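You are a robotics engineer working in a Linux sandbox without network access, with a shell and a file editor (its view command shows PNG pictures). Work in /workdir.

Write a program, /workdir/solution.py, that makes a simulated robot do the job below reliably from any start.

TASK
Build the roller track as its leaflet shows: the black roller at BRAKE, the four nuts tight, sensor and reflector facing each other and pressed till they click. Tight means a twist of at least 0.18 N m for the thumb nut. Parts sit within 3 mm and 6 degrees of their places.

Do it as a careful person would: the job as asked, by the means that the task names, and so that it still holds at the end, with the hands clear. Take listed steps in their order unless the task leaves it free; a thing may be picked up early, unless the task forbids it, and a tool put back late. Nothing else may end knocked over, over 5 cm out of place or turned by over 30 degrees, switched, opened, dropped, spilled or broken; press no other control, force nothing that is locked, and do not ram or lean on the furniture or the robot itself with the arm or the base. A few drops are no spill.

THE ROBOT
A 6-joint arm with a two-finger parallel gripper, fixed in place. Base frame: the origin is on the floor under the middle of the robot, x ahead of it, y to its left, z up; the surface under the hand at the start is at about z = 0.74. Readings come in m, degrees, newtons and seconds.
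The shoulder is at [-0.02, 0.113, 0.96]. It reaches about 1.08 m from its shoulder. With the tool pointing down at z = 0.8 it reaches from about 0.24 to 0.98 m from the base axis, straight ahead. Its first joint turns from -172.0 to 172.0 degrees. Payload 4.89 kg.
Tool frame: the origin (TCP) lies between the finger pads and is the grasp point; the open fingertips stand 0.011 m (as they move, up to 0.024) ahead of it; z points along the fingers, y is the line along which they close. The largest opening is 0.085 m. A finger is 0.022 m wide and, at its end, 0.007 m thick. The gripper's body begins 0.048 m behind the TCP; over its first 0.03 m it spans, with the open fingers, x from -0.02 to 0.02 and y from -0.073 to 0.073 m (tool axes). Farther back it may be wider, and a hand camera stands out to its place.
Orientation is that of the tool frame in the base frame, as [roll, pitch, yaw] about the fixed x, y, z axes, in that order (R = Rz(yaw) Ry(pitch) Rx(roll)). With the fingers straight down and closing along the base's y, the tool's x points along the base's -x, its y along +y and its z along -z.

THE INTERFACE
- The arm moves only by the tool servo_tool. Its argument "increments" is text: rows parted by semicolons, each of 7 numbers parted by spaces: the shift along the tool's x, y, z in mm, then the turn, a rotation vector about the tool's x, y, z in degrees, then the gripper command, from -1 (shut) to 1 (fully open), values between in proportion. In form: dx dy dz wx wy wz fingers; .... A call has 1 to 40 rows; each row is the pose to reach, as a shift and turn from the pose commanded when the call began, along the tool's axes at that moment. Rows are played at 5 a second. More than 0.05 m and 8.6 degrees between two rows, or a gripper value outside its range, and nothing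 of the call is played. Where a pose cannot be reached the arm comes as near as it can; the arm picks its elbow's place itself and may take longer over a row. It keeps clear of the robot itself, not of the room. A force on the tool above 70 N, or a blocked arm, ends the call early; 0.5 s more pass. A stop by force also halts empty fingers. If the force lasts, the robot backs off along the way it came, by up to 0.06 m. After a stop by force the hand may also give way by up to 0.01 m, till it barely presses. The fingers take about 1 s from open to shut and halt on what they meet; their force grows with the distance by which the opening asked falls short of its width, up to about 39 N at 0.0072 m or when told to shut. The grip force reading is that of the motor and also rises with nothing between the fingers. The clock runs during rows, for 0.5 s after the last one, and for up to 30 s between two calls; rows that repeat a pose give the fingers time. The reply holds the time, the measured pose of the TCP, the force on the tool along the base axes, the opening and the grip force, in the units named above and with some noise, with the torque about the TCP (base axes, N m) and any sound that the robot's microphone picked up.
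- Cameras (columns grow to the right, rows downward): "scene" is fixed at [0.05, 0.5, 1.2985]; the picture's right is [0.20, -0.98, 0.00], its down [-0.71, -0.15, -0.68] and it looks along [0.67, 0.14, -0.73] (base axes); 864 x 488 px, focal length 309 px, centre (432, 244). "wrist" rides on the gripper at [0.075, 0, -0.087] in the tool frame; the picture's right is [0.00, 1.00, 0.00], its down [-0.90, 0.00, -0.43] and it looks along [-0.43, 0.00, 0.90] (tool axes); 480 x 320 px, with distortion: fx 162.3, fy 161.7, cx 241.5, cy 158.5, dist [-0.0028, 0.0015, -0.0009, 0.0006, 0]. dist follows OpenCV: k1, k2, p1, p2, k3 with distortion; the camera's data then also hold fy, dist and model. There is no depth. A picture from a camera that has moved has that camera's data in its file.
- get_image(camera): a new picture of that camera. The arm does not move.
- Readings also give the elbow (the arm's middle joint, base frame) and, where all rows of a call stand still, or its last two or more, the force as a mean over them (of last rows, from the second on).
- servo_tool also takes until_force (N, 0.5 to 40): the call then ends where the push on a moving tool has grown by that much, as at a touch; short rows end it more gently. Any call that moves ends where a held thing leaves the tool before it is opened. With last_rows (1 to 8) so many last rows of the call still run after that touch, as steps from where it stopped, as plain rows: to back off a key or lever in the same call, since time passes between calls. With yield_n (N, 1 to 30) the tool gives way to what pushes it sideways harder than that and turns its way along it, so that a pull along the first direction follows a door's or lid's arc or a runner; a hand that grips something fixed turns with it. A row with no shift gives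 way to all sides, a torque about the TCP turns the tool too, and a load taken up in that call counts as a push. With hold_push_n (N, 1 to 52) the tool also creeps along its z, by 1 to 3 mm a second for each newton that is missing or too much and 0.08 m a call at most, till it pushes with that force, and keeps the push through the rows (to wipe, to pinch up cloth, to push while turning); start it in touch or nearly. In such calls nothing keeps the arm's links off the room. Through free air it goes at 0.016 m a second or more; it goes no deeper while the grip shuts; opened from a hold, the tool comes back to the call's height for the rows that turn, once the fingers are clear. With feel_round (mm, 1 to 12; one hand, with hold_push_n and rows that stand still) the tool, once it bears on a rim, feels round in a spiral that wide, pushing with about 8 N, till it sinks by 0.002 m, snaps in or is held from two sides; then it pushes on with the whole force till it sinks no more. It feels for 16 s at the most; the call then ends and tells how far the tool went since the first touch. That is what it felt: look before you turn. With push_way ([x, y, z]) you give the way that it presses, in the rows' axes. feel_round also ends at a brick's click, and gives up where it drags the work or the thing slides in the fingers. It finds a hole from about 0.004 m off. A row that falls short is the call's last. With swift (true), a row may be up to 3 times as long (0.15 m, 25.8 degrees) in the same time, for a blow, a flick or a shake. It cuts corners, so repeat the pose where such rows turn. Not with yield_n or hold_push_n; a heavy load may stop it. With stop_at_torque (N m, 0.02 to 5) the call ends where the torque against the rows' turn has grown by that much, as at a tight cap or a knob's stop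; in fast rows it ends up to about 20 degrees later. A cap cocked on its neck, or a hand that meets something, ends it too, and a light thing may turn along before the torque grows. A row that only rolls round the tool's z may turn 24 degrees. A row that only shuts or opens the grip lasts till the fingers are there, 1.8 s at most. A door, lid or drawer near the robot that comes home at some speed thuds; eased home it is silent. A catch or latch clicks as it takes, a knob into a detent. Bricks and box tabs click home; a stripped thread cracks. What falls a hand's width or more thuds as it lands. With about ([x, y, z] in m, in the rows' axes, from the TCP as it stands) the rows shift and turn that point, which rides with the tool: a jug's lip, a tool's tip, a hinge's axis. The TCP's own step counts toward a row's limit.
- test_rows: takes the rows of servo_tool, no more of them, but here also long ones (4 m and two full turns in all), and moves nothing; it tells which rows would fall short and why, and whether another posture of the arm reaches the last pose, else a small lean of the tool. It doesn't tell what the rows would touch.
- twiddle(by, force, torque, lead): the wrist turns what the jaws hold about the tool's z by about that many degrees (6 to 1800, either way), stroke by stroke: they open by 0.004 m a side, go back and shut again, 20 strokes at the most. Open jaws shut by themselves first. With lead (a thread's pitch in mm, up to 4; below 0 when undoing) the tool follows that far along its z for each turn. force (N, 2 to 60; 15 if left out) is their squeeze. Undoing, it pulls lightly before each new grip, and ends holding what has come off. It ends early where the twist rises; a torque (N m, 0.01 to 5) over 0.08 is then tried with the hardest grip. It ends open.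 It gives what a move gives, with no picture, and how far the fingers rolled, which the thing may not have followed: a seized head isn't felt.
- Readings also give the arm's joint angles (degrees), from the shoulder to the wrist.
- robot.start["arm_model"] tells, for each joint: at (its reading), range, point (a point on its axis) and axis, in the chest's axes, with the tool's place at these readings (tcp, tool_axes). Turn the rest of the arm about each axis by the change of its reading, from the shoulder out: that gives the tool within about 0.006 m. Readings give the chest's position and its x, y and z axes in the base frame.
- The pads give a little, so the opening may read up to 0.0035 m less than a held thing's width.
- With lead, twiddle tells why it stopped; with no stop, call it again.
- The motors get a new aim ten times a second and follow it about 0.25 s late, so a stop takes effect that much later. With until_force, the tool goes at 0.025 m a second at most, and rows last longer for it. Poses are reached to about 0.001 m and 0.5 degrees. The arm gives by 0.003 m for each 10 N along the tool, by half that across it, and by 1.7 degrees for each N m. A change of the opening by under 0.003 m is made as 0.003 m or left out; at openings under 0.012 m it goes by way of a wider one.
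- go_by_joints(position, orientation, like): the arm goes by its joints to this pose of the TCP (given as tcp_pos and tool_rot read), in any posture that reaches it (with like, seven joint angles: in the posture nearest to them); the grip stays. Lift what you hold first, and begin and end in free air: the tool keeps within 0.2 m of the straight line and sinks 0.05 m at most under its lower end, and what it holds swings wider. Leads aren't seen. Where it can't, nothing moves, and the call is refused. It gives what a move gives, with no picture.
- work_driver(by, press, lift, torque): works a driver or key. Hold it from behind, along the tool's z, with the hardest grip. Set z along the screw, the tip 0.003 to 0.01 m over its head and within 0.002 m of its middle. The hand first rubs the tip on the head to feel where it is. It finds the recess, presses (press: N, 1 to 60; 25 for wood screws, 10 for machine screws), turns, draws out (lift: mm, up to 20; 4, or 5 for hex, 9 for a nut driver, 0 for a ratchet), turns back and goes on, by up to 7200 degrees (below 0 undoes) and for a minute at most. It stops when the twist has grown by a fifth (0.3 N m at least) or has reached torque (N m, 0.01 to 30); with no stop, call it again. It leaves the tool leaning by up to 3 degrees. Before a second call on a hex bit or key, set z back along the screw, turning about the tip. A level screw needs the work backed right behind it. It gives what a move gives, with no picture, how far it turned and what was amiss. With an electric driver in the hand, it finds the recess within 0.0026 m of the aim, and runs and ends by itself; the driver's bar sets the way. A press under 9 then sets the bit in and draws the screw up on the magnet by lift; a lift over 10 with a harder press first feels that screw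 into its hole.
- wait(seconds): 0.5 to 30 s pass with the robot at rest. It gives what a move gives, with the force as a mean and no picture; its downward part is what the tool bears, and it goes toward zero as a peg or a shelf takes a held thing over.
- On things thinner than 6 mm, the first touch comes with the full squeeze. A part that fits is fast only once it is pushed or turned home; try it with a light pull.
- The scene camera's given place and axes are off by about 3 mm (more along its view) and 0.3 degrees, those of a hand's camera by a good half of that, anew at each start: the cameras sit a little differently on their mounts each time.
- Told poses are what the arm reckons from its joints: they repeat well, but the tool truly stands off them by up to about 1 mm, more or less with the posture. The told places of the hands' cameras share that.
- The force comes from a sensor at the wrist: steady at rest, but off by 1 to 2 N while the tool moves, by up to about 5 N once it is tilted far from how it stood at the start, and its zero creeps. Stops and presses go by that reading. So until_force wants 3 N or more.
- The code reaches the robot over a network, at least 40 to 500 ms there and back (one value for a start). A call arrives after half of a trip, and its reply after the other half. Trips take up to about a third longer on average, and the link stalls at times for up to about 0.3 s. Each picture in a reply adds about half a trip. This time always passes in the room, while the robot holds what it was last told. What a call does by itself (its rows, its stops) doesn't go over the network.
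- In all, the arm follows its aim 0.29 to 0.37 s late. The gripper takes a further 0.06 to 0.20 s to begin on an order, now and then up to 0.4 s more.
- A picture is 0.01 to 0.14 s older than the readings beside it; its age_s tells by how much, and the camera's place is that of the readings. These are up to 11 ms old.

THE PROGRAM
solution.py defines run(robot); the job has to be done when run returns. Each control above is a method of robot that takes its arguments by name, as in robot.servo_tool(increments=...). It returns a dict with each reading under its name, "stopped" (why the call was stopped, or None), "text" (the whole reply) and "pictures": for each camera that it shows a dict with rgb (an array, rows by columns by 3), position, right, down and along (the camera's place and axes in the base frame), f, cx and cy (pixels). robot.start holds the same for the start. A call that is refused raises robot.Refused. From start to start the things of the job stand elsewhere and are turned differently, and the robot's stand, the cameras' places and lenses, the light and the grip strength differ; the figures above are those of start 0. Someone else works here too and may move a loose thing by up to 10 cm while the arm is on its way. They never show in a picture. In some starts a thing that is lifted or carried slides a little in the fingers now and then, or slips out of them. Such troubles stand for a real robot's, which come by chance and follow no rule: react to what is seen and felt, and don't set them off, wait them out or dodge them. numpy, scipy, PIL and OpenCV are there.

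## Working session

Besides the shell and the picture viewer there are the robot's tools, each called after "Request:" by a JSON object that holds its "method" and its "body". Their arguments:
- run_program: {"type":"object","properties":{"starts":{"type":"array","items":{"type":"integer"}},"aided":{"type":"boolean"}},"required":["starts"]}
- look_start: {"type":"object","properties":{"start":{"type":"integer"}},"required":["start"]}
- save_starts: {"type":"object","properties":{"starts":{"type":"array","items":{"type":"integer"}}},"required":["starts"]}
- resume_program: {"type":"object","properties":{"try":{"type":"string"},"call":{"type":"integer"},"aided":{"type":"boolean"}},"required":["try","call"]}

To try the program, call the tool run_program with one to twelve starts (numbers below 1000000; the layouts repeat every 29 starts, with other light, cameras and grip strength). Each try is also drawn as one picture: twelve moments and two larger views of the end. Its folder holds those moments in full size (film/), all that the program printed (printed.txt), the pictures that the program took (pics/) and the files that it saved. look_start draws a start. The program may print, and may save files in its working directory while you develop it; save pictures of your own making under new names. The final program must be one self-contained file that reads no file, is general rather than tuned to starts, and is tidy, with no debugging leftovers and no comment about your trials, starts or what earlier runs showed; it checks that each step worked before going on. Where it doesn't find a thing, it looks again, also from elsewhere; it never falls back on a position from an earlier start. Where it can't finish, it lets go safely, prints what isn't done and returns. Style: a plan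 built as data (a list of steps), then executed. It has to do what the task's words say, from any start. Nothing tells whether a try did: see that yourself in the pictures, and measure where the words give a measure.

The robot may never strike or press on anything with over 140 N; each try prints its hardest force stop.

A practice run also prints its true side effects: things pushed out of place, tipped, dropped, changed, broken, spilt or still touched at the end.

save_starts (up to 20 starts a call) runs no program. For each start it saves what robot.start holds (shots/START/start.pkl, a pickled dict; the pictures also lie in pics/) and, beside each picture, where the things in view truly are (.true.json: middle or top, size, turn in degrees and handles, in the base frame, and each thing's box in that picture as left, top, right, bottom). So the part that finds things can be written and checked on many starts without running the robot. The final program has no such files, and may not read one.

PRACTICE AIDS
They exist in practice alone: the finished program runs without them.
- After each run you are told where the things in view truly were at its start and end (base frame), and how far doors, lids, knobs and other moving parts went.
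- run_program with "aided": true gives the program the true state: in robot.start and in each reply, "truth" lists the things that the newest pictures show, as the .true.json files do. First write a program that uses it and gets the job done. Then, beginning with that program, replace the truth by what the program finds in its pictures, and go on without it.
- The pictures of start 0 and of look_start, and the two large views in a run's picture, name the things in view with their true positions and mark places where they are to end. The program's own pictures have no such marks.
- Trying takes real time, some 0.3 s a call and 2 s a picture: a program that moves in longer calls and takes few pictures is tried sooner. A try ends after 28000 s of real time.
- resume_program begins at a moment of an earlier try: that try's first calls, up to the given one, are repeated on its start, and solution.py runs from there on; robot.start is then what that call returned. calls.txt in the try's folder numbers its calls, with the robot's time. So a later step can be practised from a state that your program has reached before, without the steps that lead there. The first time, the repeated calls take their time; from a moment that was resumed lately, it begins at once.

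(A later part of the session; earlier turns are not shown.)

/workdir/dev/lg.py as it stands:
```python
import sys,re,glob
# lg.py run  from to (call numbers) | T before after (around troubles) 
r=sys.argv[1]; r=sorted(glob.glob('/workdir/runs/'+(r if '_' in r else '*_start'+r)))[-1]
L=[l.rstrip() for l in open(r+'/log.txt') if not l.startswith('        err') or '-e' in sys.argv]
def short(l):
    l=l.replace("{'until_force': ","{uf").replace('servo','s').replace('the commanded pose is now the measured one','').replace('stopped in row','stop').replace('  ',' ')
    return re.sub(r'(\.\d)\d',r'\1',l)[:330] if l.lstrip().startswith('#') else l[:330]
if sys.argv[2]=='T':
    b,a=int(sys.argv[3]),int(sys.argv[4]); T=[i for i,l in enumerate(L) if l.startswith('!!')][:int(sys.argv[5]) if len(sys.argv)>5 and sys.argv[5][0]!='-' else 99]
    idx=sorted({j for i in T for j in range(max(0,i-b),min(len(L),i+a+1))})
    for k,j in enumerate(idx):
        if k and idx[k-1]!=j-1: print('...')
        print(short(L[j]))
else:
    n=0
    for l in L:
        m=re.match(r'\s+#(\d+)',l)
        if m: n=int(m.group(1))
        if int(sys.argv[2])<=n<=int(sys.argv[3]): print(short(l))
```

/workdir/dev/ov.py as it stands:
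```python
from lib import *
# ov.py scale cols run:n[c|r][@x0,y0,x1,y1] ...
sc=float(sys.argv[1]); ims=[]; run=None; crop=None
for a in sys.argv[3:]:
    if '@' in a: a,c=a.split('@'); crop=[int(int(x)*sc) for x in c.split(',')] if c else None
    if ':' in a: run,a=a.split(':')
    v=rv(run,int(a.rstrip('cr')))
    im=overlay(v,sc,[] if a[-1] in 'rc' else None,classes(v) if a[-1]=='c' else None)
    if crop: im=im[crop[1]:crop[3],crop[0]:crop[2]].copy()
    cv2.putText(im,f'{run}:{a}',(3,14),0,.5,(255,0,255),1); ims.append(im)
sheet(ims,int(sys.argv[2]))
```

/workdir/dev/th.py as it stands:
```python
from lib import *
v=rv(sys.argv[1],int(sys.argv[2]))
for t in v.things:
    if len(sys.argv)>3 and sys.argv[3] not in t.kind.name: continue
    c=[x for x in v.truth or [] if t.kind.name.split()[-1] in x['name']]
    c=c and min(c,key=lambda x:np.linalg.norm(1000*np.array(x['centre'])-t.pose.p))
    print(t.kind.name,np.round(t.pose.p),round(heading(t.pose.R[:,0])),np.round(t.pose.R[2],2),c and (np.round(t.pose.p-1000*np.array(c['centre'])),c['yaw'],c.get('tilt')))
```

View /workdir/dev/c.png

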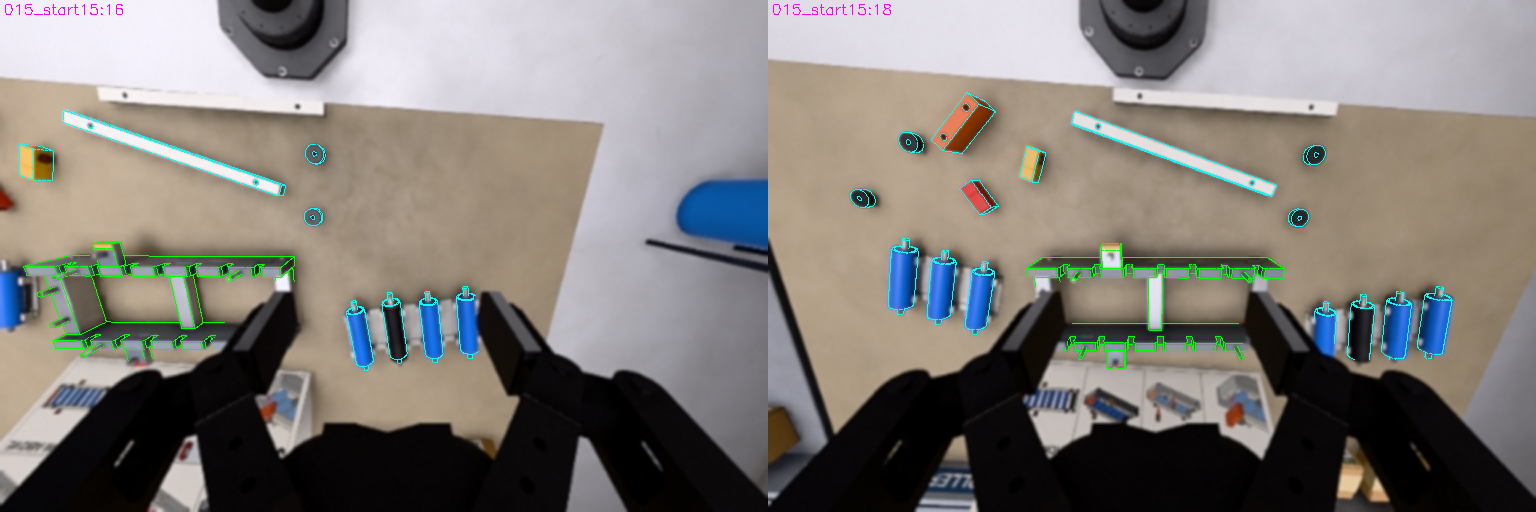

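Request:
{"method": "run_program", "body": {"starts": [18,19,20,21,22,23], "aided": true}}

```text
start 18: the program ran to its end; ended at 1593 s after 484 calls; force stops 0; side effects: none; picture: runs/016_start18/film.png
truly, at the start (base frame, m): track frame middle [0.468, 0.603, 0.784], turned -42.0 degrees; black brake roller middle [0.265, 0.877, 0.761], turned -53.0 degrees; blue roller middle [0.193, 0.973, 0.761], turned -53.0 degrees; blue roller middle [0.229, 0.925, 0.761], turned -53.0 degrees; blue roller middle [0.3, 0.829, 0.761], turned -53.0 degrees; blue roller middle [0.69, 0.469, 0.761], turned -40.0 degrees; blue roller middle [0.736, 0.43, 0.761], turned -40.0 degrees; blue roller middle [0.781, 0.391, 0.761], turned -40.0 degrees; guide rail middle [0.26, 0.482, 0.748], turned 132.0 degrees; guide rail middle [0.351, 0.469, 0.748], turned -49.0 degrees; end stop middle [0.693, 0.155, 0.758], turned 143.0 degrees; thumb nut middle [0.196, 0.71, 0.747], turned -147.0 degrees; thumb nut middle [0.564, 0.201, 0.747], turned 59.0 degrees; thumb nut middle [0.214, 0.657, 0.747], turned 84.0 degrees; thumb nut middle [0.7, 0.295, 0.747], turned -132.0 degrees; light sensor middle [0.534, 0.322, 0.751], turned -67.0 degrees
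truly, at the end (base frame, m): track frame middle [0.467, 0.603, 0.784], turned -42.0 degrees; black brake roller middle [0.36, 0.701, 0.787], turned -43.0 degrees; blue roller middle [0.563, 0.514, 0.787], turned -42.0 degrees; blue roller middle [0.529, 0.546, 0.787], turned -42.0 degrees; blue roller middle [0.428, 0.639, 0.787], turned -42.0 degrees; blue roller middle [0.394, 0.669, 0.787], turned -42.0 degrees; blue roller middle [0.462, 0.609, 0.787], turned -42.0 degrees; blue roller middle [0.495, 0.577, 0.787], turned -42.0 degrees; guide rail middle [0.421, 0.564, 0.808], turned 138.0 degrees; guide rail middle [0.502, 0.652, 0.808], turned -43.0 degrees; end stop middle [0.592, 0.489, 0.802], turned 137.0 degrees; thumb nut middle [0.417, 0.73, 0.823], turned -166.0 degrees; thumb nut middle [0.506, 0.486, 0.823], turned 77.0 degrees; thumb nut middle [0.336, 0.641, 0.823], turned 57.0 degrees; thumb nut middle [0.587, 0.575, 0.823], turned -111.0 degrees; light sensor middle [0.456, 0.499, 0.822], turned -42.0 degrees
lay in the blue roller 5: stopped in row 7: the held thing left the tool; the co
The roller track is built.

start 19: the program ran to its end; ended at 1704 s after 456 calls; force stops 0; side effects: none; picture: runs/016_start19/film.png
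truly, at the start (base frame, m): track frame middle [0.528, 0.593, 0.784], turned -40.0 degrees; black brake roller middle [0.296, 0.801, 0.761], turned -42.0 degrees; blue roller middle [0.206, 0.881, 0.761], turned -42.0 degrees; blue roller middle [0.251, 0.841, 0.761], turned -42.0 degrees; blue roller middle [0.34, 0.761, 0.761], turned -42.0 degrees; blue roller middle [0.699, 0.434, 0.761], turned -43.0 degrees; blue roller middle [0.742, 0.393, 0.761], turned -43.0 degrees; blue roller middle [0.786, 0.352, 0.761], turned -43.0 degrees; guide rail middle [0.411, 0.356, 0.748], turned -42.0 degrees; guide rail middle [0.395, 0.495, 0.748], turned -53.0 degrees; end stop middle [0.86, 0.272, 0.758], turned 126.0 degrees; thumb nut middle [0.279, 0.519, 0.747], turned 165.0 degrees; thumb nut middle [0.61, 0.177, 0.747], turned 96.0 degrees; thumb nut middle [0.206, 0.55, 0.747], turned -104.0 degrees; thumb nut middle [0.714, 0.232, 0.747], turned -143.0 degrees; light sensor middle [0.552, 0.295, 0.751], turned 112.0 degrees
truly, at the end (base frame, m): track frame middle [0.528, 0.592, 0.784], turned -40.0 degrees; black brake roller middle [0.416, 0.687, 0.787], turned -41.0 degrees; blue roller middle [0.627, 0.508, 0.787], turned -40.0 degrees; blue roller middle [0.591, 0.538, 0.787], turned -40.0 degrees; blue roller middle [0.486, 0.627, 0.787], turned -40.0 degrees; blue roller middle [0.452, 0.657, 0.787], turned -41.0 degrees; blue roller middle [0.557, 0.568, 0.787], turned -40.0 degrees; blue roller middle [0.522, 0.598, 0.787], turned -40.0 degrees; guide rail middle [0.483, 0.551, 0.808], turned -40.0 degrees; guide rail middle [0.56, 0.643, 0.808], turned -41.0 degrees; end stop middle [0.655, 0.484, 0.802], turned 139.0 degrees; thumb nut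 middle [0.395, 0.626, 0.823], turned 159.0 degrees; thumb nut middle [0.57, 0.477, 0.823], turned 100.0 degrees; thumb nut middle [0.473, 0.718, 0.823], turned -117.0 degrees; thumb nut middle [0.648, 0.568, 0.823], turned -128.0 degrees; light sensor middle [0.52, 0.489, 0.822], turned -40.0 degrees
The roller track is built.

start 20: the program ran to its end; ended at 1610 s after 452 calls; force stops 0; side effects: none; picture: runs/016_start20/film.png
truly, at the start (base frame, m): track frame middle [0.676, 0.571, 0.784], turned -43.0 degrees; black brake roller middle [0.478, 0.813, 0.761], turned -20.0 degrees; blue roller middle [0.365, 0.855, 0.761], turned -20.0 degrees; blue roller middle [0.422, 0.834, 0.761], turned -20.0 degrees; blue roller middle [0.534, 0.793, 0.761], turned -20.0 degrees; blue roller middle [0.842, 0.399, 0.761], turned -24.0 degrees; blue roller middle [0.896, 0.375, 0.761], turned -24.0 degrees; blue roller middle [0.951, 0.35, 0.761], turned -24.0 degrees; guide rail middle [0.507, 0.434, 0.748], turned -45.0 degrees; guide rail middle [0.545, 0.472, 0.748], turned -42.0 degrees; end stop middle [0.672, 0.224, 0.758], turned -171.0 degrees; thumb nut middle [0.297, 0.655, 0.747], turned -179.0 degrees; thumb nut middle [0.782, 0.091, 0.747], turned 94.0 degrees; thumb nut middle [0.424, 0.617, 0.747], turned 65.0 degrees; thumb nut middle [0.899, 0.117, 0.747], turned -121.0 degrees; light sensor middle [0.7, 0.291, 0.751], turned -31.0 degrees
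truly, at the end (base frame, m): track frame middle [0.657, 0.552, 0.784], turned -43.0 degrees; black brake roller middle [0.551, 0.651, 0.787], turned -43.0 degrees; blue roller middle [0.753, 0.463, 0.787], turned -43.0 degrees; blue roller middle [0.685, 0.526, 0.787], turned -43.0 degrees; blue roller middle [0.651, 0.557, 0.787], turned -43.0 degrees; blue roller middle [0.584, 0.619, 0.787], turned -43.0 degrees; blue roller middle [0.618, 0.589, 0.787], turned -43.0 degrees; blue roller middle [0.718, 0.495, 0.787], turned -43.0 degrees; guide rail middle [0.611, 0.513, 0.808], turned -43.0 degrees; guide rail middle [0.693, 0.601, 0.808], turned -43.0 degrees; end stop middle [0.78, 0.437, 0.802], turned -43.0 degrees; thumb nut middle [0.608, 0.679, 0.823], turned 141.0 degrees; thumb nut middle [0.695, 0.435, 0.823], turned 102.0 degrees; thumb nut middle [0.526, 0.591, 0.823], turned 35.0 degrees; thumb nut middle [0.776, 0.523, 0.823], turned -111.0 degrees; light sensor middle [0.645, 0.449, 0.822], turned -44.0 degrees
The roller track is built.

start 21: the program ran to its end; ended at 1509 s after 436 calls; force stops 0; side effects: none; picture: runs/016_start21/film.png
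truly, at the start (base frame, m): track frame middle [0.637, 0.544, 0.784], turned -45.0 degrees; black brake roller middle [0.482, 0.825, 0.761], turned -59.0 degrees; blue roller middle [0.419, 0.927, 0.761], turned -59.0 degrees; blue roller middle [0.45, 0.876, 0.761], turned -59.0 degrees; blue roller middle [0.513, 0.774, 0.761], turned -59.0 degrees; blue roller middle [0.862, 0.43, 0.761], turned -65.0 degrees; blue roller middle [0.887, 0.375, 0.761], turned -65.0 degrees; blue roller middle [0.912, 0.321, 0.761], turned -65.0 degrees; guide rail middle [0.418, 0.449, 0.748], turned -46.0 degrees; guide rail middle [0.475, 0.481, 0.748], turned 127.0 degrees; end stop middle [0.728, 0.192, 0.758], turned 115.0 degrees; thumb nut middle [0.286, 0.671, 0.747], turned -3.0 degrees; thumb nut middle [0.857, 0.141, 0.747], turned 119.0 degrees; thumb nut middle [0.403, 0.689, 0.747], turned -99.0 degrees; thumb nut middle [0.966, 0.247, 0.747], turned 108.0 degrees; light sensor middle [0.73, 0.313, 0.751], turned -112.0 degrees
truly, at the end (base frame, m): track frame middle [0.637, 0.543, 0.784], turned -45.0 degrees; black brake roller middle [0.532, 0.645, 0.787], turned -45.0 degrees; blue roller middle [0.696, 0.484, 0.787], turned -45.0 degrees; blue roller middle [0.729, 0.452, 0.787], turned -45.0 degrees; blue roller middle [0.598, 0.582, 0.787], turned -44.0 degrees; blue roller middle [0.566, 0.613, 0.787], turned -45.0 degrees; blue roller middle [0.631, 0.549, 0.787], turned -45.0 degrees; blue roller middle [0.663, 0.517, 0.787], turned -44.0 degrees; guide rail middle [0.59, 0.506, 0.808], turned -44.0 degrees; guide rail middle [0.673, 0.592, 0.808], turned 136.0 degrees; end stop middle [0.756, 0.424, 0.802], turned 136.0 degrees; thumb nut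 middle [0.591, 0.672, 0.823], turned -43.0 degrees; thumb nut middle [0.755, 0.511, 0.823], turned 129.0 degrees; thumb nut middle [0.507, 0.587, 0.823], turned -129.0 degrees; thumb nut middle [0.671, 0.425, 0.823], turned 97.0 degrees; light sensor middle [0.621, 0.441, 0.822], turned -44.0 degrees
The roller track is built.

start 22: the program ran to its end; ended at 1690 s after 486 calls; force stops 0; side effects: none; picture: runs/016_start22/film.png
truly, at the start (base frame, m): track frame middle [0.655, 0.481, 0.784], turned -47.0 degrees; black brake roller middle [0.465, 0.725, 0.761], turned -62.0 degrees; blue roller middle [0.408, 0.831, 0.761], turned -62.0 degrees; blue roller middle [0.436, 0.778, 0.761], turned -62.0 degrees; blue roller middle [0.493, 0.672, 0.761], turned -62.0 degrees; blue roller middle [0.873, 0.307, 0.761], turned -29.0 degrees; blue roller middle [0.925, 0.278, 0.761], turned -29.0 degrees; blue roller middle [0.978, 0.249, 0.761], turned -29.0 degrees; guide rail middle [0.459, 0.375, 0.748], turned -52.0 degrees; guide rail middle [0.496, 0.447, 0.748], turned -47.0 degrees; end stop middle [0.725, 0.155, 0.758], turned -67.0 degrees; thumb nut middle [0.34, 0.578, 0.747], turned 81.0 degrees; thumb nut middle [0.87, 0.189, 0.747], turned -18.0 degrees; thumb nut middle [0.361, 0.683, 0.747], turned 84.0 degrees; thumb nut middle [0.818, 0.15, 0.747], turned -140.0 degrees; light sensor middle [0.677, 0.244, 0.751], turned 49.0 degrees
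truly, at the end (base frame, m): track frame middle [0.655, 0.48, 0.784], turned -47.0 degrees; black brake roller middle [0.556, 0.588, 0.787], turned -47.0 degrees; blue roller middle [0.743, 0.385, 0.787], turned -47.0 degrees; blue roller middle [0.65, 0.486, 0.787], turned -47.0 degrees; blue roller middle [0.618, 0.52, 0.787], turned -47.0 degrees; blue roller middle [0.586, 0.554, 0.787], turned -47.0 degrees; blue roller middle [0.68, 0.453, 0.787], turned -47.0 degrees; blue roller middle [0.711, 0.419, 0.787], turned -47.0 degrees; guide rail middle [0.606, 0.446, 0.808], turned -47.0 degrees; guide rail middle [0.693, 0.526, 0.808], turned -47.0 degrees; end stop middle [0.769, 0.357, 0.802], turned -47.0 degrees; thumb nut middle [0.527, 0.53, 0.823], turned 47.0 degrees; thumb nut middle [0.683, 0.361, 0.823], turned -14.0 degrees; thumb nut middle [0.771, 0.443, 0.823], turned 34.0 degrees; thumb nut middle [0.615, 0.611, 0.823], turned -115.0 degrees; light sensor middle [0.635, 0.379, 0.822], turned -48.0 degrees
The roller track is built.

start 23: the program ran to its end; ended at 448 s after 218 calls; force stops 0; side effects: none; picture: runs/016_start23/film.png
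truly, at the start (base frame, m): track frame middle [0.441, 0.528, 0.784], turned -46.0 degrees; black brake roller middle [0.319, 0.835, 0.761], turned -38.0 degrees; blue roller middle [0.225, 0.909, 0.761], turned -38.0 degrees; blue roller middle [0.272, 0.872, 0.761], turned -38.0 degrees; blue roller middle [0.367, 0.798, 0.761], turned -38.0 degrees; blue roller middle [0.743, 0.43, 0.761], turned -43.0 degrees; blue roller middle [0.787, 0.389, 0.761], turned -43.0 degrees; blue roller middle [0.831, 0.348, 0.761], turned -43.0 degrees; guide rail middle [0.377, 0.297, 0.748], turned -37.0 degrees; guide rail middle [0.368, 0.404, 0.748], turned -50.0 degrees; end stop middle [0.656, 0.205, 0.758], turned -78.0 degrees; thumb nut middle [0.202, 0.522, 0.747], turned 152.0 degrees; thumb nut middle [0.495, 0.151, 0.747], turned 34.0 degrees; thumb nut middle [0.254, 0.708, 0.747], turned 10.0 degrees; thumb nut middle [0.777, 0.223, 0.747], turned 124.0 degrees; light sensor middle [0.603, 0.373, 0.751], turned 63.0 degrees
truly, at the end (base frame, m): track frame middle [0.441, 0.528, 0.784], turned -46.0 degrees; black brake roller middle [0.34, 0.634, 0.787], turned -46.0 degrees; blue roller middle [0.5, 0.469, 0.787], turned -46.0 degrees; blue roller middle [0.437, 0.535, 0.787], turned -46.0 degrees; blue roller middle [0.372, 0.601, 0.787], turned -46.0 degrees; blue roller middle [0.403, 0.567, 0.787], turned -46.0 degrees; blue roller middle [0.468, 0.501, 0.787], turned -46.0 degrees; blue roller middle [0.532, 0.436, 0.787], turned -46.0 degrees; guide rail middle [0.377, 0.297, 0.748], turned -37.0 degrees; guide rail middle [0.434, 0.367, 0.748], turned -50.0 degrees; end stop middle [0.656, 0.205, 0.758], turned -78.0 degrees; thumb nut middle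 [0.202, 0.522, 0.747], turned 152.0 degrees; thumb nut middle [0.495, 0.151, 0.747], turned 34.0 degrees; thumb nut middle [0.254, 0.708, 0.747], turned 10.0 degrees; thumb nut middle [0.777, 0.223, 0.747], turned 124.0 degrees; light sensor middle [0.603, 0.373, 0.751], turned 63.0 degrees
put on guide rail 1: the fingers met something at the guide rail
put on guide rail 1: the fingers met something at the guide rail
put on guide rail 1: the fingers met something at the guide rail
put on guide rail 1: the fingers met something at the guide rail
put on guide rail 1: the fingers met something at the guide rail
put on guide rail 1: the fingers met something at the guide rail
Not done: put on guide rail 1, put on guide rail 2, start thumb nut 1,
```

```bash
cd /workdir/dev; python3 lg.py 016_start23 T 12 12 1 | cut -c1-220; python3 st.py 016 | cut -c1-170
```

```text
 shows 0.97 0.98 [0.58 2.29 -1.03 -0.06 -0.00 -0.11]
== put on guide rail 1
 mount guide rail
 route 0.1s guide rail [ 37. -139.  8.] [(0, 89, 0), (0, 90, 0)]
 take
  #150 t308 s 20 p [21.0 -138.2 97.0] F [ 0.5 -0.2 0.3] w 26.5
  #151 picture
 observe 0.1s 9 new: gone:
  #152 t310 s 4 p [21.3 -136.8 72.0] F [0.6 0.1 0.4] w 26.5
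  #153 t313 s {uf6} 10 p [20.7 -137.1 39.8] F [ 0. -1.  3.8] w 26.5
  #154 t314 s {uf6} 8 p [20.6 -136.6 39.8] F [ 0.6 -0.7 2.4] w 26.5 stop 3: touch
  #155 t316 s {uf6} 8 p [20.3 -136.7 39.8] F [0.4 0.3 2.2] w 26.9 stop 4: touch
!! TROUBLE the fingers met something at the guide rail
 recover
  #156 t317 s 1 p [20.3 -136.7 39.8] F [0.8 0.4 1.6] w 26.9
  #157 t318 s 1 p [20.3 -136.7 39.8] F [ 0.3 -0.1 0.5] w 32.8
  #158 t321 s 9 p [20.2 -136.9 109.3] F [ 0.1 -0.1 0.2] w 32.8
  #159 t326 s 19 p [34.0 -201.8 211.4] F [ 0.1 0.4 -0.3] w 85.3
  #160 picture
 observe 0.5s 9 new: guide rail[ 109 -117  8]0.90(0.7, 1.0, 1.0) gone: guide rail[ 37 -138  8]1.00(0.87, 1.0, 1.0)
  #161 t329 s 8 p [-0.8 -67.5 255.6] F [0.8 0. 0.4] w 85.3
  #162 picture
 frame 0.96 [441.24 528.02 -45.83]
 mount guide rail
 route 0.1s guide rail [ 109. -117.  8.] [(0, 81, 0), (0, 90, 0)]
frame black roller         n12 med 0.88 low 0.83(20#46) 0.84(20#38) 0.85(23#30)
frame blue roller          n76 med 0.85 low 0.76(20#90) 0.76(20#152) 0.76(21#136)
frame bring frame within r n1 med 0.86 low 0.86(20#28)
frame click reflector home n10 med 0.84 low 0.80(19#380) 0.80(21#375) 0.80(21#357)
frame click sensor home    n10 med 0.86 low 0.80(21#435) 0.82(20#451) 0.83(19#455)
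frame end stop             n10 med 0.86 low 0.82(19#336) 0.83(20#318) 0.84(19#329)
frame rail                 n32 med 0.94 low 0.78(20#170) 0.80(19#166) 0.80(20#188)
frame reflector            n10 med 0.81 low 0.78(21#348) 0.80(18#399) 0.80(21#355)
frame sensor               n10 med 0.89 low 0.84(19#432) 0.85(19#439) 0.87(20#424)
frame start nut            n40 med 0.88 low 0.75(19#217) 0.76(22#287) 0.77(21#297)
frame tighten nut          n40 med 0.86 low 0.75(19#228) 0.76(18#334) 0.77(20#299)
held black roller         n12 med 0.96 low 0.88(19#28) 0.90(18#28) 0.93(22#30) col [0.92 0.92 0.93] max|off| [1.7 0.9 2.3 0.  0.6 0.2] z 0.7
held blue roller          n75 med 0.91 low 0.67(20#71) 0.74(20#73) 0.78(21#119) col [0.68 0.68 0.74] max|off| [1.9 0.9 2.2 0.  2.3 0.4] z 0.2
held end stop             n10 med 1.00 low 0.98(20#318) 0.98(22#315) 1.00(19#327) col [0.93 0.93 0.96] max|off| [0.9 0.8 0.9 0.  0.2 0.2] z 0.5
held rail                 n27 med 0.94 low 0.87(21#153) 0.88(19#154) 0.89(21#171) col [0.78 0.81 0.84] max|off| [10.8  0.9  6.   0.   4.8  0.3] z 1.7
held reflector            n20 med 0.91 low 0.70(22#341) 0.84(18#397) 0.85(20#362) col [0.71 0.72 0.72] max|off| [3.7 0.8 2.2 0.  8.8 0.1] z 0.3
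held sensor               n22 med 0.94 low 0.86(21#410) 0.88(20#405) 0.88(20#422) col [0.74 0.78 0.78] max|off| [1.9 1.  1.  0.  8.2 0.5] z 0.4
held start nut            n42 med 0.63 low 0.37(21#267) 0.44(20#226) 0.46(20#196) col [0.85 0.86 0.87] max|off| [1.6 0.6 0.3 0.  0.  0. ] z 0.2
shows black roller         n6 med 0.78 low 0.59(20#46) 0.65(23#38) 0.76(19#38) col [0.95 0.95 0.95] max|off| [0.4 1.5 1.1 0.6 0.  0.3] z 0.5
shows blue roller          n36 med 0.95 low 0.86(22#107) 0.86(22#90) 0.89(19#74) col [0.77 0.81 0.93] max|off| [1.1 2.3 2.3 1.2 0.  0.6] z -0.7
shows click reflector home n5 med 0.89 low 0.71(18#424) 0.88(19#397) 0.89(22#406) col [0.75 0.79 0.79] max|off| [0.5 0.2 1.  0.7 0.3 0.1] z -0.5
shows click sensor home    n5 med 0.80 low 0.70(19#455) 0.77(20#451) 0.80(18#483) col [0.9  0.91 0.94] max|off| [0.6 0.3 1.8 0.8 1.  0.4] z 1.1
shows end stop             n5 med 0.99 low 0.98(19#336) 0.98(22#325) 0.99(21#334) col [0.96 0.97 0.97] max|off| [0.6 0.8 1.5 0.8 1.5 0.4] z -0.5
shows rail                 n10 med 1.00 low 0.98(18#177) 0.99(19#166) 0.99(21#163) col [0.94 0.95 0.96] max|off| [0.8 0.2 2.4 0.  0.4 0.1] z 1.0
shows reflector            n5 med 0.75 low 0.69(19#378) 0.74(21#355) 0.75(20#370) col [0.8  0.83 0.84] max|off| [0.2 0.5 2.2 0.7 0.4 0.2] z -1.2
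shows sensor               n5 med 0.87 low 0.71(19#439) 0.81(20#434) 0.87(18#466) col [0.93 0.94 0.95] max|off| [0.6 1.6 1.2 1.3 1.  0.2] z 0.5
shows start nut            n20 med 0.92 low 0.84(20#267) 0.86(19#278) 0.87(18#272) col [0.74 0.75 0.76] max|off| [0.9 1.  1.3 0.1 0.3 0. ] z -0.6
shows tighten nut          n20 med 0.90 low 0.75(18#283) 0.79(19#319) 0.84(19#228) col [0.73 0.74 0.75] max|off| [0.6 0.6 1.  0.2 0.4 0. ] z -0.4
```

```bash
cd /workdir/dev; python3 lg.py 016_start23 162 218 | grep 'touch\|route\|observe' | cut -c1-150 | head -12; python3 th.py 016_start23 151 rail; python3 th.py 016_start23 160 rail;python3 th.py 016_start23 164 rail; rm -f c.png; python3 ov.py 1.6 2 016_start23:151 160 164 $(python3 lg.py 016_start23 168 180 | grep picture | head -1 | tr -dc 0-9)
```

```text
 route 0.1s guide rail [ 109. -117.  8.] [(0, 81, 0), (0, 90, 0)]
 observe 0.5s 9 new: gone:
  #166 t340 s {uf6} 10 p [92.3 -115.7 44.6] F [ 0.1 -0.8 0.7] w 26.5 stop 10: touch
  #167 t341 s {uf6} 3 p [92.4 -115.2 43.4] F [ 0.3 -1.1 0.5] w 26.5 stop 3: touch
 observe 0.2s 9 new: gone:
 route 0.1s guide rail [ 109. -116.  8.] [(0, 81, 0), (0, 90, 0)]
 observe 0.4s 9 new: gone:
  #178 t366 s {uf6} 10 p [92.0 -116.1 41.5] F [ 0.1 -0.1 0.3] w 25.6 stop 10: touch
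  #179 t367 s {uf6} 2 p [92.1 -115.7 41.5] F [ 0. -0.3 0.4] w 25.6 stop 2: touch
 observe 0.2s 9 new: gone:
 route 0.1s guide rail [ 109. -116.  8.] [(0, 81, 0), (0, 90, 0)]
 observe 0.4s 9 new: gone:
guide rail [378. 296. 748.] -37 [ 0. -0.  1.] (array([ 1., -1., -0.]), -37.0, 0)
guide rail [369. 404. 748.] 131 [-0. -0.  1.] (array([ 1.,  0., -0.]), -50.0, 0)
guide rail [378. 297. 748.] -37 [ 0. -0.  1.] (array([ 1., -0., -0.]), -37.0, 0)
guide rail [434. 367. 748.] 130 [-0. -0.  1.] (array([ 0.,  0., -0.]), -50.0, 0)
guide rail [378. 297. 748.] -37 [-0. -0.  1.] (array([ 1., -0., -0.]), -37.0, 0)
guide rail [434. 368. 748.] 130 [-0. -0.  1.] (array([ 0.,  1., -0.]), -50.0, 0)
```

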